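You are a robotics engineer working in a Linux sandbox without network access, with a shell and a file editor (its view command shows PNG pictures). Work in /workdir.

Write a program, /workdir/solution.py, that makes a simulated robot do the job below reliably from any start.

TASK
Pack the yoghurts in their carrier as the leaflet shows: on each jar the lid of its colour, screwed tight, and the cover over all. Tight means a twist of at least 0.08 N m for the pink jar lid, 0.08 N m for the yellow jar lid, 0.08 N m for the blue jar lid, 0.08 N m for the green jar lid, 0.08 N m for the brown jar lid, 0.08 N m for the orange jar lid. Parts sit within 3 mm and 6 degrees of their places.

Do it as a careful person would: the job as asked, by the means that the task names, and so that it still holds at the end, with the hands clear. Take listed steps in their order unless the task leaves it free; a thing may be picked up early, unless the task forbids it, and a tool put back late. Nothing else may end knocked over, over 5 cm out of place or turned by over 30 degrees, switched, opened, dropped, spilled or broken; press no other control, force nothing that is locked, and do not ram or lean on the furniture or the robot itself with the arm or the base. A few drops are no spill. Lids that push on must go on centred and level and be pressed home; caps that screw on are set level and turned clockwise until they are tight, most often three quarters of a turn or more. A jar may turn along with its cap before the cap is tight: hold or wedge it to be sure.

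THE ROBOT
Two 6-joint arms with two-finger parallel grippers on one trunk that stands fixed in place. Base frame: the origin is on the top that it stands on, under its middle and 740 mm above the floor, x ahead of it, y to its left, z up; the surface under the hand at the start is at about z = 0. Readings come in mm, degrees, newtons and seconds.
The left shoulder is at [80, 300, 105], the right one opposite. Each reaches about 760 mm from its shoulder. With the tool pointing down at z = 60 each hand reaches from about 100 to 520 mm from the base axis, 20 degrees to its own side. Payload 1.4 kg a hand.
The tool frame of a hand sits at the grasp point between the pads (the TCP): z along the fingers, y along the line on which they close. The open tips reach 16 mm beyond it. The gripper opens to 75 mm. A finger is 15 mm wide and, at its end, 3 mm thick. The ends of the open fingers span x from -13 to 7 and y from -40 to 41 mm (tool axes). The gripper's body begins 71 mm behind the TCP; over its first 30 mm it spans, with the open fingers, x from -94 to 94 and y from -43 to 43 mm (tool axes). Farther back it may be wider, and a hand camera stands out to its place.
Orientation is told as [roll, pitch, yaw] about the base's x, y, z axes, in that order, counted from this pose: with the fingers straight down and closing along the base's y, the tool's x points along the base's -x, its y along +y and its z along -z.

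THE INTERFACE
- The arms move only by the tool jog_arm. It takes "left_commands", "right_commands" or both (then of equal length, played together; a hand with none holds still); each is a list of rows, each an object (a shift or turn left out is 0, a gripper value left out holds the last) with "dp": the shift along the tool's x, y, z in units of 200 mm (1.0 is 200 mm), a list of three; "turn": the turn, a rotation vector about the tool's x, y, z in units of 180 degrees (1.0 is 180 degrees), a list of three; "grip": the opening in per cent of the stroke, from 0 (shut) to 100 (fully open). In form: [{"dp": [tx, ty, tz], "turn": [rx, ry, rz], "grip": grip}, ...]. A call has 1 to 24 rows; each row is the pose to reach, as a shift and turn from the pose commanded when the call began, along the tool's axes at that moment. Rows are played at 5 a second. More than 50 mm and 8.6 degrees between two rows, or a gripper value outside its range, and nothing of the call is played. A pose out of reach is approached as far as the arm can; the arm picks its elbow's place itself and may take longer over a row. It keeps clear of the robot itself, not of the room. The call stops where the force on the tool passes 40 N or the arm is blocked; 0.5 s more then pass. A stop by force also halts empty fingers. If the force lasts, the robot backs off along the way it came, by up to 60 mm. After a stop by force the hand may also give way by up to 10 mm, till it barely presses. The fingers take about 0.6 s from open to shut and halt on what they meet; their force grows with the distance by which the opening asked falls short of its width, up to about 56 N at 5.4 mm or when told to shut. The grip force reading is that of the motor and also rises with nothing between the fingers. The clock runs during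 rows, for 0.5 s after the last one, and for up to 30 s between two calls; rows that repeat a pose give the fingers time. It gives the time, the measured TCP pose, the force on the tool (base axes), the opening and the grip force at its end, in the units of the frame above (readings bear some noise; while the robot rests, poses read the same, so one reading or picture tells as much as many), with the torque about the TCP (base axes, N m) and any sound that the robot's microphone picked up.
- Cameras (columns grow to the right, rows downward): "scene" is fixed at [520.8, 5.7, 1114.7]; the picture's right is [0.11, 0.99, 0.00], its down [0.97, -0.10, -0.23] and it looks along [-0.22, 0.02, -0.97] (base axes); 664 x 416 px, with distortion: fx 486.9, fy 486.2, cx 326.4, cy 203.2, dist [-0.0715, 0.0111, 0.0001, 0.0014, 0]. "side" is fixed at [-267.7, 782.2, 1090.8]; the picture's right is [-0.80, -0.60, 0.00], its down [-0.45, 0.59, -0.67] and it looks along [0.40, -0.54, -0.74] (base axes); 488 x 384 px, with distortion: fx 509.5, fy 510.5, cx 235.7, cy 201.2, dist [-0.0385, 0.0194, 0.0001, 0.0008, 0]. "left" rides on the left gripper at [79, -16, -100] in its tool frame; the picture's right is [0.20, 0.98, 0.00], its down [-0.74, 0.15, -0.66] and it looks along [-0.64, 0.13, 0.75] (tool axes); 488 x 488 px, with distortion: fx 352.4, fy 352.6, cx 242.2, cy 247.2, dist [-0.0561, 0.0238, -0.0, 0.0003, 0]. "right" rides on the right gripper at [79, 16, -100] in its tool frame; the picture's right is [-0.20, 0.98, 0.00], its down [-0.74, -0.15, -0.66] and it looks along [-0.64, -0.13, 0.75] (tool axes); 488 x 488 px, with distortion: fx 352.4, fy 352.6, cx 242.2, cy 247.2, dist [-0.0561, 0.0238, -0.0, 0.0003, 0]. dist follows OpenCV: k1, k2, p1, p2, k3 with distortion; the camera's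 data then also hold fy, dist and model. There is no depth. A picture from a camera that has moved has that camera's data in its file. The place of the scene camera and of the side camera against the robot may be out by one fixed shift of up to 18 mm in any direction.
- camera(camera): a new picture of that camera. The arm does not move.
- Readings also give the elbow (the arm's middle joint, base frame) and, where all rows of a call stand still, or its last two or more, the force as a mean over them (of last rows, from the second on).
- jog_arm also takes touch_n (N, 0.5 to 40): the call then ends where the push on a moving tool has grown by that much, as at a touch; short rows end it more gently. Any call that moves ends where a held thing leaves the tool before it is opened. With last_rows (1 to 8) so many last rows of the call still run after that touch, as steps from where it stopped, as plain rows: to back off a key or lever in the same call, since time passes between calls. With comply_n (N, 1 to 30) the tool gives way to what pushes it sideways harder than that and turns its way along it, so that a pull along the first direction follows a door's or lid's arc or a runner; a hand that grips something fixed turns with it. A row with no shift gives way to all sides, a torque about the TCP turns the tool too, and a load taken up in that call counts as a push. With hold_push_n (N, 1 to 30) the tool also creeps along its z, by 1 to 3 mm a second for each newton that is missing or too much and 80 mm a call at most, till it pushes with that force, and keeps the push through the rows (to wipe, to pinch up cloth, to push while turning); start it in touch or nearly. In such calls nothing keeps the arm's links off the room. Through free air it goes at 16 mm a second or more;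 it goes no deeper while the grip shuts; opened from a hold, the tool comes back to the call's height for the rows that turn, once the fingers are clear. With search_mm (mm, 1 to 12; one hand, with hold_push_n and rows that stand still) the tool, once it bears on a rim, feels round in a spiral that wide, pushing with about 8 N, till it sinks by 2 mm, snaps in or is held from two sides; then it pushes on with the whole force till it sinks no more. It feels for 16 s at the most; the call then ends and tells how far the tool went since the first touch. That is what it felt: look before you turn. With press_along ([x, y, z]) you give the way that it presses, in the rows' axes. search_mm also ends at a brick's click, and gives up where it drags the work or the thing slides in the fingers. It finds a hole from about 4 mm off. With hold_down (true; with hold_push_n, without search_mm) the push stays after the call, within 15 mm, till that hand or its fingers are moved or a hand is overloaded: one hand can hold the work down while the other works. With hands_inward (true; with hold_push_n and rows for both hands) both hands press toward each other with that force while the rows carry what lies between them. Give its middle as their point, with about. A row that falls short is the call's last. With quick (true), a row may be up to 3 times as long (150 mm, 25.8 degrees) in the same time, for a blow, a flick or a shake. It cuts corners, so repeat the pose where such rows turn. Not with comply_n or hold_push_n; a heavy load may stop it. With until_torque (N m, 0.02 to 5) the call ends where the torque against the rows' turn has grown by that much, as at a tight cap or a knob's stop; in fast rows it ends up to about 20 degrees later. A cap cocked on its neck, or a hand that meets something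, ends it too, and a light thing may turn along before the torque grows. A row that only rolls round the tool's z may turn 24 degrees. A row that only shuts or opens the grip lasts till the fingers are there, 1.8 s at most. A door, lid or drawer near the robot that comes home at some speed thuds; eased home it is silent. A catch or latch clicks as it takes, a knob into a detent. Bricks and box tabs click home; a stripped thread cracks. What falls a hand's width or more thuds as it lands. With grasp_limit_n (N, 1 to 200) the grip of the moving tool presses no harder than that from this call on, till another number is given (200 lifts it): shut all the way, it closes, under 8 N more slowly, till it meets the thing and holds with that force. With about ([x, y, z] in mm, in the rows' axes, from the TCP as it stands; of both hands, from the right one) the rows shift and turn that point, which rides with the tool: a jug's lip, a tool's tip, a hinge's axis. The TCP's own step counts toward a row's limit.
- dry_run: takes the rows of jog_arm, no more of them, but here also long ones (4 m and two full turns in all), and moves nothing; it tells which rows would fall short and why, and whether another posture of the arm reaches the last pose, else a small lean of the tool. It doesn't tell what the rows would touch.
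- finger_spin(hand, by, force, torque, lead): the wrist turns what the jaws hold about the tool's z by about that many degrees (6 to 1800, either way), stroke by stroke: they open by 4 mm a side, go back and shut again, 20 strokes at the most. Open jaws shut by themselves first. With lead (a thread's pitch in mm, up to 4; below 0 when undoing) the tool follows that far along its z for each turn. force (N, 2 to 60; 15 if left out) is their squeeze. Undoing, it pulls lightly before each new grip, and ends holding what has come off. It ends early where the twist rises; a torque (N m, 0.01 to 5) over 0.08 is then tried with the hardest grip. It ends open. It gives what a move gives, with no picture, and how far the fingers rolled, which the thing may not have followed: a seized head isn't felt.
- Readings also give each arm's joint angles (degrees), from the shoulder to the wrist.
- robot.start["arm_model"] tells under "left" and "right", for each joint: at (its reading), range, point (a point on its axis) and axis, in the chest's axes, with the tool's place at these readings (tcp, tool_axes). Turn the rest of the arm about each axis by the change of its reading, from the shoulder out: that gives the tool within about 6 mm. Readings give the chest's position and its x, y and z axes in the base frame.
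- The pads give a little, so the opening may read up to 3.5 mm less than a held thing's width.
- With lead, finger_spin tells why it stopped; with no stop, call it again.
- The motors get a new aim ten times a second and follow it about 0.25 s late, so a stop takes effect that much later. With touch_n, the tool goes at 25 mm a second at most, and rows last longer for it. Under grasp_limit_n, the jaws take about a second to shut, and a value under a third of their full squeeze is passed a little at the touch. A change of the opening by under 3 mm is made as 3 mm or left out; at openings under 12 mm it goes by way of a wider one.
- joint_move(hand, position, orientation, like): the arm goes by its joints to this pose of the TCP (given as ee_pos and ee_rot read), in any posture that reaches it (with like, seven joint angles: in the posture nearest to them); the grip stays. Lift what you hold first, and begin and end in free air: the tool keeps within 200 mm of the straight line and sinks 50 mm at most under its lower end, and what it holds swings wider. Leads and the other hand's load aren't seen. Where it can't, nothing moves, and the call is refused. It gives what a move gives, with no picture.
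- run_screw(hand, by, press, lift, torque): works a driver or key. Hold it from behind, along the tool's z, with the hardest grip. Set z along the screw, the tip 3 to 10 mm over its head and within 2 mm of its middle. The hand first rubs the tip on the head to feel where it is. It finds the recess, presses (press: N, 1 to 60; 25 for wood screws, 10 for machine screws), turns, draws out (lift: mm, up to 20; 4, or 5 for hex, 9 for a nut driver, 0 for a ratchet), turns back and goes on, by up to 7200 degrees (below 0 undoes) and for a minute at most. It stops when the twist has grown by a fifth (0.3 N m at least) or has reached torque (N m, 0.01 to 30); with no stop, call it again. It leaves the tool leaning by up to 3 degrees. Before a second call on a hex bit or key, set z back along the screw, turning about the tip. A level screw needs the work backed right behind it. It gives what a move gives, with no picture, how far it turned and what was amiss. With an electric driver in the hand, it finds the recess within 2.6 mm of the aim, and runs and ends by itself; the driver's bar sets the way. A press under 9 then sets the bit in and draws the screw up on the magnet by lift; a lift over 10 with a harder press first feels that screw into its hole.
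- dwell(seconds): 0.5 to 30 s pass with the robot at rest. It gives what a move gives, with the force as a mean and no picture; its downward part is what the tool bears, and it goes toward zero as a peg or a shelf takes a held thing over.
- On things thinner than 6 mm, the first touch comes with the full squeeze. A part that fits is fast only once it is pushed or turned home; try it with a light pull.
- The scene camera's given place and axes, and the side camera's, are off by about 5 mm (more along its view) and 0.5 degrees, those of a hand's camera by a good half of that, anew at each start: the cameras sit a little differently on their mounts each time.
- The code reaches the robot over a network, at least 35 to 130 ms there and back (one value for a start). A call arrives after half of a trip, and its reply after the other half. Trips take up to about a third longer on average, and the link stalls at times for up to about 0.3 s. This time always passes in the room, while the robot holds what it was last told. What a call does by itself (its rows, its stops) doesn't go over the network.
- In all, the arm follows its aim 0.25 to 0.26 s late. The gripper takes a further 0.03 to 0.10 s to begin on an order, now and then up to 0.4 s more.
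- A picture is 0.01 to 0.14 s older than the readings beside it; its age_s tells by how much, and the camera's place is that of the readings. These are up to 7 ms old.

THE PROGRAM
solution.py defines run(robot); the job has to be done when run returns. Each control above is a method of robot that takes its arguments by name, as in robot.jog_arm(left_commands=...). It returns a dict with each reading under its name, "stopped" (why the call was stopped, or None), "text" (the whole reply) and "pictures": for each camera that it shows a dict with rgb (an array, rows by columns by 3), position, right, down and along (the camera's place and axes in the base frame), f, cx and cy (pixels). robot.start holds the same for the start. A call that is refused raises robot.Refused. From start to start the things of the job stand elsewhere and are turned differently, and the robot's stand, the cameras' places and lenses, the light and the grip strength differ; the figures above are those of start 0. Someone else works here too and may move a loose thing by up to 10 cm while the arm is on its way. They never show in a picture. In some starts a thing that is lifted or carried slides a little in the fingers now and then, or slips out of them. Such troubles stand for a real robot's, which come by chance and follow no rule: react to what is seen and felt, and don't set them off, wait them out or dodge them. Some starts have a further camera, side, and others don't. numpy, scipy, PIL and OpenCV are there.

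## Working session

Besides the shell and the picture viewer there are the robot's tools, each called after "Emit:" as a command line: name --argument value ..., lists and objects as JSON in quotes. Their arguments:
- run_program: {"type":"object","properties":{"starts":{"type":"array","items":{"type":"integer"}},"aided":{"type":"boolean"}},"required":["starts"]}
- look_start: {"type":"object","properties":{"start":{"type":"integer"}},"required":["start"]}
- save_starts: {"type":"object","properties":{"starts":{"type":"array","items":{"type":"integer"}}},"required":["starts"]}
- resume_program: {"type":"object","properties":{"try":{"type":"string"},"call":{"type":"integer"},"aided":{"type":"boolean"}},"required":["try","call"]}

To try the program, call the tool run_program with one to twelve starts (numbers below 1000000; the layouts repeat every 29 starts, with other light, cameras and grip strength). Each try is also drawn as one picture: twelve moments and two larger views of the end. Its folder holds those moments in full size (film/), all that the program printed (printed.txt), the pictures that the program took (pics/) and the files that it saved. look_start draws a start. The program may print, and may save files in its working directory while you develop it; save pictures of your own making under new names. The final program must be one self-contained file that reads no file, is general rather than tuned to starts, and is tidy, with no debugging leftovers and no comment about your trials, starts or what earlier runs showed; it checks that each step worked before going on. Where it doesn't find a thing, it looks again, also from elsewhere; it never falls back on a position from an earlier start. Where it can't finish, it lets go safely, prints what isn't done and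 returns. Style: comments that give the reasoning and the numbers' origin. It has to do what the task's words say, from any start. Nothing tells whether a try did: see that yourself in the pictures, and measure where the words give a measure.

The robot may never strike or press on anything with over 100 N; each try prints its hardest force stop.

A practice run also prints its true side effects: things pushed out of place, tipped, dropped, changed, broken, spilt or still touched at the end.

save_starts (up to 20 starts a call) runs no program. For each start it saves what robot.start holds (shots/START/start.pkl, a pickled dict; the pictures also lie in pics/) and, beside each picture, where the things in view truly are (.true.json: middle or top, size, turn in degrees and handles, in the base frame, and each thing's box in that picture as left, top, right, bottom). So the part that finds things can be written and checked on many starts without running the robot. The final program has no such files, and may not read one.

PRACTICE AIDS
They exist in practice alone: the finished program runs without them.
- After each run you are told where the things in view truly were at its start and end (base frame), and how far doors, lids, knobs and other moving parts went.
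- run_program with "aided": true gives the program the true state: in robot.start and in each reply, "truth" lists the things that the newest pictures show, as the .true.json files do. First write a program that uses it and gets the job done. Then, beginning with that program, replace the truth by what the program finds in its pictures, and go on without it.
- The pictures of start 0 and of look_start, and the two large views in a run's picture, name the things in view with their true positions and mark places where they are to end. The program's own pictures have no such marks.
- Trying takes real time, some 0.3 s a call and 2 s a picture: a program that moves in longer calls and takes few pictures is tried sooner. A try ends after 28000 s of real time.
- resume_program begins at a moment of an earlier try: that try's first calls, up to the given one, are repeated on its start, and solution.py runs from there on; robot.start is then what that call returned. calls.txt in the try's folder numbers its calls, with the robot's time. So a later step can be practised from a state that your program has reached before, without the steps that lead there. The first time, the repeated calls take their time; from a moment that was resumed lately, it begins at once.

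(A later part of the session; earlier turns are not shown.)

```bash
cd /workdir; ls runs | tail -5; ls runs/013_start0; wc -l src/*.py; cat runs/013_start0/log.txt | head -150
```

```text
012_start27
012_start9
013_start0
013_start12
013_start6
calls.txt
film
film.png
log.txt
pics
printed.txt
rec.pkl
solution.py
   128 src/10_geometry.py
   250 src/20_room.py
   202 src/30_arm.py
   259 src/40_view.py
   141 src/45_carrier.py
   250 src/50_pots.py
   124 src/55_table.py
   183 src/60_plan.py
   170 src/70_look.py
   209 src/75_track.py
   252 src/80_pack.py
  2168 total
[70] find ['cover', 'pink jar', 'yellow jar']
[121] survey -> 
   carrier [358.  26.  29.] tilt 1 err [-4. -0. -1.] truetilt 0
   cover [439. 299.  53.] tilt 1 err [-3.  1. -3.] truetilt 0
   pink jar [165. 319.  48.] tilt 12 err [-4. -3.  5.] truetilt 14
   yellow jar [ 477. -176.   49.] tilt 1 err [-1. -2. -1.] truetilt 0 doubted
   blue jar [307. 270.  51.] tilt 0 err [-3. -1.  1.] truetilt 0
   green jar [ 499. -372.   42.] tilt 1 err [-0. -4. -8.] truetilt 0 doubted
   brown jar [211.  81.  49.] tilt 1 err [-4.  1. -1.] truetilt 0
   orange jar [ 322. -363.   48.] tilt 1 err [-1. -2. -2.] truetilt 0 doubted
   pink lid [523. -70.  16.] tilt 0 err [-2. -2. -4.] truetilt 0
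   yellow lid [ 207. -352.   24.] tilt 0 err [-2. -1.  4.] truetilt 0
   blue lid [ 201. -219.   24.] tilt 0 err [-2. -0.  4.] truetilt 0
   green lid [ 553. -282.    7.] tilt 22 err [-0. -3. -9.] truetilt 22
   brown lid [ 387. -137.   19.] tilt 2 err [-5. -0. -1.] truetilt 0 doubted
   orange lid [225. -70.  22.] tilt 1 err [-1. -4.  2.] truetilt 0
[121] pack ==== pink jar real 317 cpu 44 mem 864
[125] locate -> 2 views yellow jar [ 476. -175.   46.] tilt 0 err [-2. -1. -4.] truetilt 0
[129] locate -> 2 views green jar [ 497. -369.   44.] tilt 1 err [-2. -1. -6.] truetilt 0
[133] find ['orange jar']
[137] locate -> 2 views orange jar [ 286. -282.   48.] tilt 0 err [-3. -2. -2.] truetilt 0
[141] locate -> 2 views brown lid [ 387. -138.   18.] tilt 1 err [-5. -1. -2.] truetilt 0
[143] locate -> 1 views pink jar [164. 321.  49.] tilt 16 err [-5. -1.  6.] truetilt 13
[143] there is no way to take the pink jar
[145] locate -> 1 views pink jar [163. 322.  49.] tilt 16 err [-6. -0.  6.] truetilt 13
[145] there is no way to take the pink jar
[147] locate -> 1 views pink jar [163. 320.  51.] tilt 16 err [-6. -2.  8.] truetilt 13
[147] there is no way to take the pink jar
[153] locate -> 2 views pink jar [165. 317.  55.] tilt 16 err [-4. -5. 12.] truetilt 13
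[153] there is no way to take the pink jar
[159] find ['pink jar']
[179] locate -> 2 views pink jar [165. 320.  51.] tilt 16 err [-4. -2.  8.] truetilt 13
[179] there is no way to take the pink jar
[185] locate -> 2 views pink jar [165. 318.  57.] tilt 15 err [-4. -4. 14.] truetilt 13
[185] there is no way to take the pink jar
[190] find ['pink jar']
[210] locate -> 2 views pink jar [165. 318.  52.] tilt 17 err [-4. -4.  9.] truetilt 13
[210] there is no way to take the pink jar
[216] locate -> 2 views pink jar [164. 319.  53.] tilt 9 err [-5. -3. 10.] truetilt 13
[216] take left pitch 15 h 16
[219] the pink jar is not where it was
[224] locate -> 2 views pink jar [164. 319.  52.] tilt 14 err [-5. -3.  9.] truetilt 13
[230] locate -> 2 views pink jar [164. 320.  52.] tilt 15 err [-5. -2.  9.] truetilt 13
[230] take left pitch 15 h 16
[233] the pink jar is not where it was
[238] locate -> 2 views pink jar [163. 320.  53.] tilt 17 err [-6. -2. 10.] truetilt 13
[244] locate -> 2 views pink jar [164. 320.  52.] tilt 13 err [-5. -2.  9.] truetilt 13
[244] there is no way to take the pink jar
[250] locate -> 2 views pink jar [164. 320.  52.] tilt 16 err [-5. -2.  9.] truetilt 13
[250] take left pitch 15 h 16
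[253] the pink jar is not where it was
[258] locate -> 2 views pink jar [164. 319.  52.] tilt 14 err [-5. -3.  9.] truetilt 13
[264] locate -> 2 views pink jar [164. 319.  51.] tilt 14 err [-5. -3.  8.] truetilt 13
[264] there is no way to take the pink jar
[270] locate -> 2 views pink jar [165. 320.  50.] tilt 16 err [-4. -2.  7.] truetilt 13
[270] there is no way to take the pink jar
[272] locate -> 1 views pink jar [163. 322.  49.] tilt 16 err [-6. -0.  6.] truetilt 13
[272] there is no way to take the pink jar
[274] locate -> 1 views pink jar [163. 321.  50.] tilt 15 err [-6. -1.  7.] truetilt 13
[274] there is no way to take the pink jar
[276] locate -> 1 views pink jar [163. 322.  49.] tilt 16 err [-6.  0.  6.] truetilt 13
[276] there is no way to take the pink jar
[276] pack -> False true off seat [-220.  -233.   -12.5] yaw -38.0 tilt 13
[276] pack ==== yellow jar real 694 cpu 78 mem 864
[278] locate -> 1 views yellow jar [ 475. -177.   47.] tilt 0 err [-3. -3. -3.] truetilt 0
[278] take right pitch -30 h 16
[288] take -> w 49.7 pitch -31 h 16 grip [ 6.  -0.3 15.3] yellow jar [ 452. -187.   80.] tilt 4 err [-1. -1. -4.] truetilt 3
[290] look_at_work -> off seat [ 20.  -16.9  89.5] tilt 2.3 grip [ 6.  -0.4 15.4] pitch -31 h 16 | true off seat [ 18.  -20.   90.5] yaw 1.0 tilt 2
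[292] look_at_work -> off seat [ 2.9 -3.8 35.1] tilt 1.5 grip [ 6.1 -0.4 15.1] pitch -31 h 16 | true off seat [ 2.  -5.  35.5] yaw 0.0 tilt 1
[297] look_at_work -> off seat [-0.2 -0.4 40. ] tilt 0.2 grip [ 6.1 -0.4 15.3] pitch -31 h 16 | true off seat [-1.  -2.  40.5] yaw 1.0 tilt 0
[303] pack -> True true off seat [-1.   0.   0.5] yaw 0.0 tilt 0
[303] pack ==== blue jar real 762 cpu 80 mem 864
[306] locate -> 1 views blue jar [309. 267.  50.] tilt 0 err [-1. -4. -0.] truetilt 0
[306] take left pitch -30 h 16
[316] take -> w 49.7 pitch -31 h 16 grip [ 6.9 -0.5 14.7] blue jar [282. 272.  90.] tilt 4 err [-0. -3.  1.] truetilt 2
[318] the carrier is not where it was
[324] the carrier is not where it was
[331] the carrier is not where it was
[334] set_down [140.  -55.   37.5] tilt 0
[337] the blue lid is not where it was
[343] locate -> 2 views blue lid [ 198. -219.   18.] tilt 0 err [-5. -0. -2.] truetilt 0
[343] set_down [ 115.  -105.    37.5] tilt 0
[353] locate -> 1 views blue jar [ 114. -107.   39.] tilt 0 err [-3. -9.  1.] truetilt 0
[353] take right pitch -15 h 16
[354] the right arm has no free way
[358] locate -> 2 views blue jar [110. -99.  37.] tilt 1 err [-7. -1. -1.] truetilt 0
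[358] take left pitch -30 h 16
[362] the blue jar is not where it was
[366] the right arm has no free way
[366] the right arm has no free way
[369] locate -> 2 views blue jar [ 115. -102.   43.] tilt 1 err [-2. -4.  5.] truetilt 0
[373] locate -> 1 views blue jar [ 112. -108.   39.] tilt 0 err [ -5. -10.   1.] truetilt 0
[373] take left pitch -30 h 16
[383] take -> w 49.7 pitch -30 h 15 grip [ 6.6 -0.2 13. ] blue jar [121. -81.  81.] tilt 3 err [ 2. -8.  7.] truetilt 2
[385] the carrier is not where it was
[391] look_at_work -> off seat [-19.6 -21.5  87.6] tilt 1.1 grip [ 6.8 -0.2 12.6] pitch -30 h 14 | true off seat [-21.  -24.   89.5] yaw 0.0 tilt 3
[393] look_at_work -> off seat [-1.3 -6.  34.3] tilt 1.3 grip [ 6.8 -0.2 12.7] pitch -30 h 14 | true off seat [ -2.  -10.   36.5] yaw -1.0 tilt 0
[398] look_at_work -> off seat [-1.6 -0.3 40.7] tilt 0.1 grip [ 6.8 -0.2 12.7] pitch -30 h 14 | true off seat [-2.  -4.  42.5] yaw 0.0 tilt 1
[403] look_at_work -> off seat [ 0.3  0.7 40.8] tilt 0.4 grip [ 6.7 -0.2 12.8] pitch -30 h 14 | true off seat [-1.  -4.  41.5] yaw -1.0 tilt 1
[409] pack -> True true off seat [ 0.  -0.   0.5] yaw 0.0 tilt 0
[409] pack ==== green jar real 1100 cpu 100 mem 864
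[414] locate -> 2 views green jar [ 496. -371.   45.] tilt 1 err [-3. -3. -5.] truetilt 0
[414] take right pitch -45 h 16
[425] take -> w 50.0 pitch -45 h 13 grip [ 8.1 -0.1 10.8] green jar [ 477. -346.   73.] tilt 5 err [-1. -2. -5.] truetilt 3
[428] look_at_work -> off seat [ 22.8 -13.3  87.8] tilt 2.1 grip [ 8.  -0.1 11. ] pitch -45 h 13 | true off seat [ 24.  -13.   87.5] yaw -2.0 tilt 2
[430] the carrier is not where it was
[438] locate -> 2 views cover [440. 297.  55.] tilt 1 err [-2. -1. -1.] truetilt 0
[441] look_at_work -> off seat [25.7 -8.9 90.1] tilt 1.6 grip [ 8.1 -0.2 11. ] pitch -45 h 13 | true off seat [ 23.  -12.   90.5] yaw -1.0 tilt 1
[443] look_at_work -> off seat [ 2.4 -3.8 32.7] tilt 1.8 grip [ 8.1 -0.2 11.1] pitch -45 h 14 | true off seat [ 0.  -6.  34.5] yaw -1.0 tilt 2
[447] look_at_work -> off seat [ 1.2  2.6 37.6] tilt 1.0 grip [ 8.  -0.1 10.9] pitch -45 h 13 | true off seat [-2.  -3.  40.5] yaw -1.0 tilt 2
[452] look_at_work -> off seat [ 0.2  1.3 41.5] tilt 0.2 grip [ 7.9 -0.2 10.9] pitch -45 h 13 | true off seat [-4.  -6.  45.5] yaw -1.0 tilt 1
[457] look_at_work -> off seat [-2.   0.3 40.2] tilt 0.3 grip [ 8.  -0.2 10.9] pitch -45 h 13 | true off seat [-6.  -6.  44.5] yaw -1.0 tilt 1
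[462] the green jar stands on the rim of its pocket
[465] the carrier is not where it was
[468] set_down [115.  120.   37.5] tilt 0
[479] locate -> 1 views green jar [115. 114.  39.] tilt 0 err [-4. -9.  1.] truetilt 0
[479] take left pitch 0 h 16
[489] take -> w 49.7 pitch 0 h 15 grip [-1.6 -0.3 14.8] green jar [117. 117.  91.] tilt 1 err [-2. -5.  5.] truetilt 1
[492] look_at_work -> off seat [-16.  -25.8  90.8] tilt 4.6 grip [-1.3 -0.6 14.3] pitch 0 h 14 | true off seat [-16.  -27.   91.5] yaw 0.0 tilt 5
[494] look_at_work -> off seat [-1.3  0.3 38.4] tilt 0.5 grip [-1.4 -0.3 14.4] pitch 0 h 14 | true off seat [-1.  -2.  39.5] yaw 0.0 tilt 1
[498] look_at_work -> off seat [-0.1  0.5 39.8] tilt 0.3 grip [-1.5 -0.3 14.7] pitch 0 h 15 | true off seat [ 0.  -1.  41.5] yaw 0.0 tilt 1
[504] pack -> True true off seat [ 0.  -1.   0.5] yaw 0.0 tilt 0
[504] pack ==== brown jar real 1365 cpu 115 mem 864
[507] locate -> 1 views brown jar [211.  82.  49.] tilt 0 err [-4.  2. -1.] truetilt 0
[507] take right pitch -15 h 16
[518] take -> w 49.7 pitch -16 h 14 grip [ 4.5 -0.6 13.4] brown jar [206.  67.  92.] tilt 3 err [-2. -2.  1.] truetilt 2
[520] look_at_work -> off seat [ 18.  -15.4  90.3] tilt 2.7 grip [ 4.3 -0.6 13.6] pitch -16 h 14 | true off seat [ 17.  -18.   93.5] yaw 1.0 tilt 3
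[522] look_at_work -> off seat [ 2.4 -3.3 35.9] tilt 1.4 grip [ 4.5 -0.4 13.3] pitch -16 h 14 | true off seat [ 1.  -5.  37.5] yaw 0.0 tilt 1
[527] look_at_work -> off seat [-0.2  0.3 40.7] tilt 0.4 grip [ 4.5 -0.5 13.3] pitch -16 h 14 | true off seat [-1.  -1.  42.5] yaw 0.0 tilt 1
[533] pack -> True true off seat [-1.  -1.   0.5] yaw 0.0 tilt 0
[533] pack ==== orange jar real 1438 cpu 119 mem 864
[535] locate -> 1 views orange jar [ 287. -283.   48.] tilt 0 err [-2. -3. -2.] truetilt 0
[535] take right pitch 0 h 16
[545] take -> w 49.7 pitch -0 h 17 grip [ 0.1 -0.4 17.1] orange jar [ 287. -283.   96.] tilt 2 err [-3. -3. -3.] truetilt 0
[547] look_at_work -> off seat [ 19.4 -19.8  95.9] tilt 4.5 grip [-0.3 -0.6 17.9] pitch -0 h 18 | true off seat [ 20.  -20.   98.5] yaw 0.0 tilt 4
[549] look_at_work -> off seat [-1.7 -2.3 38.6] tilt 0.4 grip [-0.3 -0.5 17.9] pitch -0 h 18 | true off seat [-1.  -2.  40.5] yaw 0.0 tilt 0
[553] look_at_work -> off seat [-0.5  0.2 40.3] tilt 0.1 grip [-0.2 -0.5 17.8] pitch -0 h 18 | true off seat [ 0.  -0.  42.5] yaw 0.0 tilt 0
[559] pack -> True true off seat [ 0.  -0.   0.5] yaw 0.0 tilt 0
[559] pack ==== pink lid real 1503 cpu 122 mem 864
[562] locate -> 1 views pink lid [526. -69.  20.] tilt 0 err [ 1. -1.  0.] truetilt 0
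[562] take right pitch -40 h 11
[573] take -> w 47.6 pitch -40 h 9 grip [-0.1  0.4 12.3] pink lid [513. -93.  54.] tilt 2 err [-3. -1. -3.] truetilt 1
[575] look_at_work -> off seat [ 7.2 -0.9 36.6] tilt 1.2 grip [-0.2  0.1 12.4] pitch -40 h 9 | true off seat [ 7.  0. 38.] yaw 2.0 tilt 1
[577] look_at_work -> off seat [-1.2  0.2 16.6] tilt 13.2 grip [ 2.7 -0.  17.2] pitch -53 h 13 | true off seat [ 1.  1. 23.] yaw 2.0 tilt 1
[582] the carrier is not where it was
[594] locate -> 2 views cover [440. 298.  55.] tilt 1 err [-2.  0. -1.] truetilt 0
[594] set_down [240. 195.  20.] tilt 0
[607] locate -> 1 views pink lid [240. 197.  21.] tilt 0 err [-2. -2.  1.] truetilt 0
[607] take left pitch -20 h 12
[618] take -> w 47.2 pitch -21 h 10 grip [-0.1 -0.5 10.9] pink lid [241. 209.  71.] tilt 1 err [-1. -4.  2.] truetilt 0
```

```bash
cd /workdir; cat src/80_pack.py
```

```text
# ---------------------------------------------------------------- doing the job

class Packer(Tracker):
    """Brings each thing to its seat, looking before every step and checking after it."""

    def seat(self, thing):
        return self.carrier.at @ seat_of(thing)

    def height(self, arm):
        """How high over its seat the held thing is."""
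        return (inv(self.seat(arm.held)) @ arm.tool @ arm.grip)[2, 3]

    def check_surroundings(self, place):
        for thing in self.room.things:
            if thing.doubted and thing.at is not None and min(p.distance(place) for p in thing.prisms()) < 170:
                raise Trouble(f'the {thing.name} is not where it was')

    def shut_on(self, arm, thing, grasp):
        """Takes the hand from the standoff to its grasp and shuts it there."""
        tool = thing.at @ grasp
        if np.isinf(way_costs(self.room, arm, thing, tool[None], BACKING_OUT[:2], GRASPS[thing.kind].opening)[0]):
            raise Trouble(f'the way to the {thing.name} is not free')
        arm.steer(tool)
        grip = inv(arm.tool) @ thing.at
        arm.set_opening(0, grasp_limit_n=GRASPS[thing.kind].force)
        grip[1, 3] = 0                          # shutting has centred it
        arm.held, arm.grip, thing.at = thing, grip, None
        self.check_hold(arm)

    def holds(self, arm):
        """The pads give, so that a held thing reads up to 3.5 mm narrower than it is."""
        widths = {'jar': 2 * JAR_HALF, 'lid': [2 * LID_RADIUS] * 3, 'cover': 2 * COVER_BAR.half}[arm.held.kind]
        return -4.5 < arm.width - widths[np.argmax(abs(arm.grip[1, :3]))] < 2.5

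    def check_hold(self, arm):
        if not self.holds(arm):
            raise Trouble(f'the {arm.held.name} is not held as it should be')

    def take(self, arm, thing, grasp, views):
        self.travel(arm, arm.solve(thing.at @ grasp @ shift(z=-STANDOFF)), GRASPS[thing.kind].opening)
        for leeway in 10, 5:
            before, views = thing.at, views + [self.shoot(arm)]
            if not self.track(thing, views) or norm((thing.at - before)[:3, 3]) > leeway:
                thing.doubted = True
            self.check_surroundings(before[:3, 3])
            arm.steer(thing.at @ grasp @ shift(z=-30), 4)
        self.shut_on(arm, thing, grasp)
        arm.nudge(z=12, step=6)
        arm.straight(arm.forward(arm.q_aim) @ shift(z=12 - STANDOFF))
        self.check_hold(arm)
        self.track_held(self.shoot(arm))

    def let_go(self, arm, opening):
        """Eases the strain in the soft arm first, or the hand would jump as it opens."""
        thing = arm.held
        at = arm.tool @ arm.grip
        arm.straight(arm.tool)
        arm.set_opening(opening)
        arm.held, thing.at = None, at
        arm.straight(arm.tool @ shift(z=-STANDOFF))

    def set_down(self, arm, at):
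        thing, tool = arm.held, at @ inv(arm.grip)
        self.travel(arm, arm.solve(shift(z=8) @ tool @ shift(z=10 - STANDOFF)))
        self.check_hold(arm)
        self.track_held(self.shoot(arm))
        self.check_surroundings(at[:3, 3])
        arm.steer(shift(z=10) @ at @ inv(arm.grip))
        arm.nudge(z=-20 if thing.kind == 'jar' else -16, step=5)        # a jar's weight has to leave the arm too
        self.let_go(arm, GRASPS[thing.kind].opening)
        thing.at = at

    def look_at_work(self, arm):
        """One picture shows both the held thing and the carrier, so that the arm's errors cancel."""
        self.check_hold(arm)
        view = self.shoot(arm)
        self.track_held(view)
        if not self.track_carrier(view):
            self.carrier.doubted = True
            raise Trouble('the carrier is not where it was')

    def line_up(self, arm, at):
        """Brings the held thing to just over its seat, turned like the given pose."""
        thing = arm.held
        turned = inv(self.seat(thing)) @ at

        def hover():
            return self.seat(thing) @ shift(z=HOVER[thing.kind]) @ turned @ inv(arm.grip)

        lookouts = raised(arm.solve(hover()), np.arange(2, 24, 2))
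        good = (altitude(arm, lookouts, arm.load()) > SAFE_HEIGHT + 4) & (arm.slack(lookouts) > 0)
        self.travel(arm, lookouts[np.argmax(good)])
        self.look_at_work(arm)
        self.move(arm, arm.solve(hover()))
        for _ in range(4):
            self.look_at_work(arm)
            off = untwist(inv(hover() @ arm.grip) @ arm.tool @ arm.grip)
            if norm(off[:2]) < .8 and norm(off[3:]) < 1.5:
                return
            arm.settle(hover())

    def lower_jar(self, arm):
        jar = arm.held
        arm.nudge(z=-self.height(arm) + 14, step=3)
        if self.height(arm) > 24:
            raise Trouble(f'the {jar.name} stands on the rim of its pocket')
        arm.nudge(z=-self.height(arm) - 6, step=5)
        if self.height(arm) > 5:
            raise Trouble(f'the {jar.name} sticks in its pocket')
        self.let_go(arm, 62)
        view = self.shoot(arm)
        self.track_carrier(view)
        jar.at = jar.alike(self.seat(jar), jar.at)
        at, share = refit(jar, jar.at, [view], level_prior(2), self.in_the_way(arm, jar))
        if share > .45 and norm((at - jar.at)[:3, 3]) > 6:
            jar.at = at
            raise Trouble(f'the {jar.name} is not down in its pocket')
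        jar.seat = seat_of(jar)

    def turn_lid(self, arm):
        """One clockwise stroke, pushing lightly. Gives how far the lid was turned and whether it came to a stop."""
        lid, seat = arm.held, self.seat(arm.held)
        before, start = arm.tool, inv(seat) @ arm.forward(arm.q_aim)
        start[:2, 3] -= (start @ arm.grip)[:2, 3]
        angles = np.arange(1, 25) * 7.5
        q = arm.solve(seat @ turn(2, -angles) @ shift(z=-angles / 90) @ start)          # the thread's pitch is 4 mm
        free = self.room.clearance(arm, arm.solve(shift(z=4) @ arm.forward(q)), GRASPS['lid'].opening,
                                   ignore=[self.jars[lid.colour]]) > 1.5
        free &= (arm.slack(q) > 0) & (arm.slack(arm.solve(arm.forward(q) @ shift(z=-STANDOFF))) > 0)
        q = q[np.cumprod(free) > 0]
        if not len(q):
            raise Trouble(f'there is no room to turn the {lid.name}')
        stopped = arm.play(q, until_torque=TIGHTENING)
        return -heading(arm.tool @ inv(before)) % 360, stopped

    def regrip_lid(self, lid):
        """Takes the lid on its jar in the way that allows the longest stroke."""
        options, grasps = [], GRASPS['lid']
        for arm in self.arms:
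            costs = way_costs(self.room, arm, lid, variants(lid, lid.at[None], grasps.poses)[0], BACKING_OUT,
                              grasps.opening)
            costs += grasps.costs[:, None] + 4 * crowding(stroke_steps(costs), 12) + (abs(arm.q - PARKED).max() < 6)
            grasp, turned = np.unravel_index(np.argmin(costs), costs.shape)
            options.append((costs.min(), arm, variants(lid, pose()[None], grasps.poses)[0, grasp, turned]))
        cost, arm, grasp = min(options, key=lambda option: option[0])
        self.travel(arm, arm.solve(lid.at @ grasp @ shift(z=-STANDOFF)), grasps.opening)
        view = self.shoot(arm)
        if not self.track_carrier(view):
            self.carrier.doubted = True
            raise Trouble('the carrier is not where it was')
        seat = self.seat(lid)
        at, share = refit(lid, seat @ shift(z=2), [view], lambda poses: (inv(seat) @ poses)[:, :2, 3] / 1.,
                          self.in_the_way(arm, lid, self.jars[lid.colour]))
        print('   lid on jar', untwist(inv(seat) @ lid.alike(at, seat)), share)
        if share < .45:
            lid.doubted = True
            raise Trouble(f'the {lid.name} is not on its jar')
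        lid.at = seat @ shift(z=np.clip((inv(seat) @ at)[2, 3], 0, 10)) @ turn(2, heading(inv(seat) @ lid.at))
        self.shut_on(arm, lid, grasp)
        return arm

    def screw_lid(self, arm):
        lid = arm.held
        arm.nudge(z=-self.height(arm), step=3)
        stops = 0
        for _ in range(12):
            print('   height', self.height(arm))
            angle, stopped = self.turn_lid(arm)
            print('   turned', angle, stopped, self.height(arm), arm.reading('wrist_torque'), arm.reading('ft_force'))
            self.let_go(arm, GRASPS['lid'].opening)
            lid.at = lid.alike(self.seat(lid), lid.at)
            stops = stops + 1 if stopped else 0
            if stops > 1:
                lid.seat = seat_of(lid)
                return
            arm = self.regrip_lid(lid)
            arm.nudge(z=-4, step=4)
        raise Trouble(f'the {lid.name} does not get tight')

    def fetch(self, thing, setbacks):
        if thing.at is None or thing.doubted:
            self.locate(thing)
        plan = Plan(self.room, thing, self.seat(thing), setbacks)
        arm, grasp = plan.pick() or (None, None)
        camera = [] if arm is None else [(thing.at @ grasp @ shift(z=-STANDOFF) @ told_eye(arm.side))[:3, 3]]
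        views = self.locate(thing, arm, camera)
        choice = plan.pick()
        if choice is None:
            raise Trouble(f'there is no way to take the {thing.name}')
        self.take(choice[0], thing, choice[1], views)
        return plan

    def holder(self, thing):
        return next((arm for arm in self.arms if arm.held is thing), None)

    def deliver(self, arm, plan, may_pack):
        thing, choice = arm.held, plan.place(arm, may_pack)
        if choice is None:
            raise Trouble(f'there is no place for the {thing.name}')
        packs, at = choice
        if not packs:
            return self.set_down(arm, at)
        self.line_up(arm, at)
        {'jar': self.lower_jar, 'lid': self.screw_lid}[thing.kind](arm)

    def back_off(self):
        """After trouble each hand rises. One that has lost its hold opens, and its thing is looked for."""
        for arm in self.arms:
            if arm.held and not self.holds(arm):
                thing, arm.held = arm.held, None
                thing.at, thing.doubted = arm.tool @ arm.grip, True
                arm.set_opening(min(max(arm.width + 12, 62), FULL_OPENING))
            if altitude(arm, arm.q, arm.load()) < SAFE_HEIGHT:
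                start = arm.tool
                ways = [shift(z=up) @ start @ shift(z=-back) for up, back in
                        ([(40, 0), (25, 20), (0, 40)] if arm.held else [(0, 45), (20, 25), (30, 0)])]
                for way in ways:
                    if arm.slack(arm.solve(way)) > 0:
                        arm.straight(way)
                        break

    def pack(self, thing):
        setbacks = misses = 0
        for _ in range(16):
            try:
                self.review()
                if not self.holder(thing):
                    plan, misses = self.fetch(thing, setbacks), 0
                else:
                    plan, misses = Plan(self.room, thing, self.seat(thing), setbacks), misses + 1
                self.deliver(self.holder(thing), plan, misses < 3)
            except Trouble as trouble:
                print(trouble)
                setbacks += 1
                self.back_off()
            if thing.seat is not None:
                return True
        return False


TIGHTENING = .15


def run(robot):
    packer = Packer(robot)
    packer.survey()
    for thing in (*packer.jars.values(), *packer.lids.values()):
        packer.pack(thing)
    for arm in packer.arms:
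        packer.park(arm)
```

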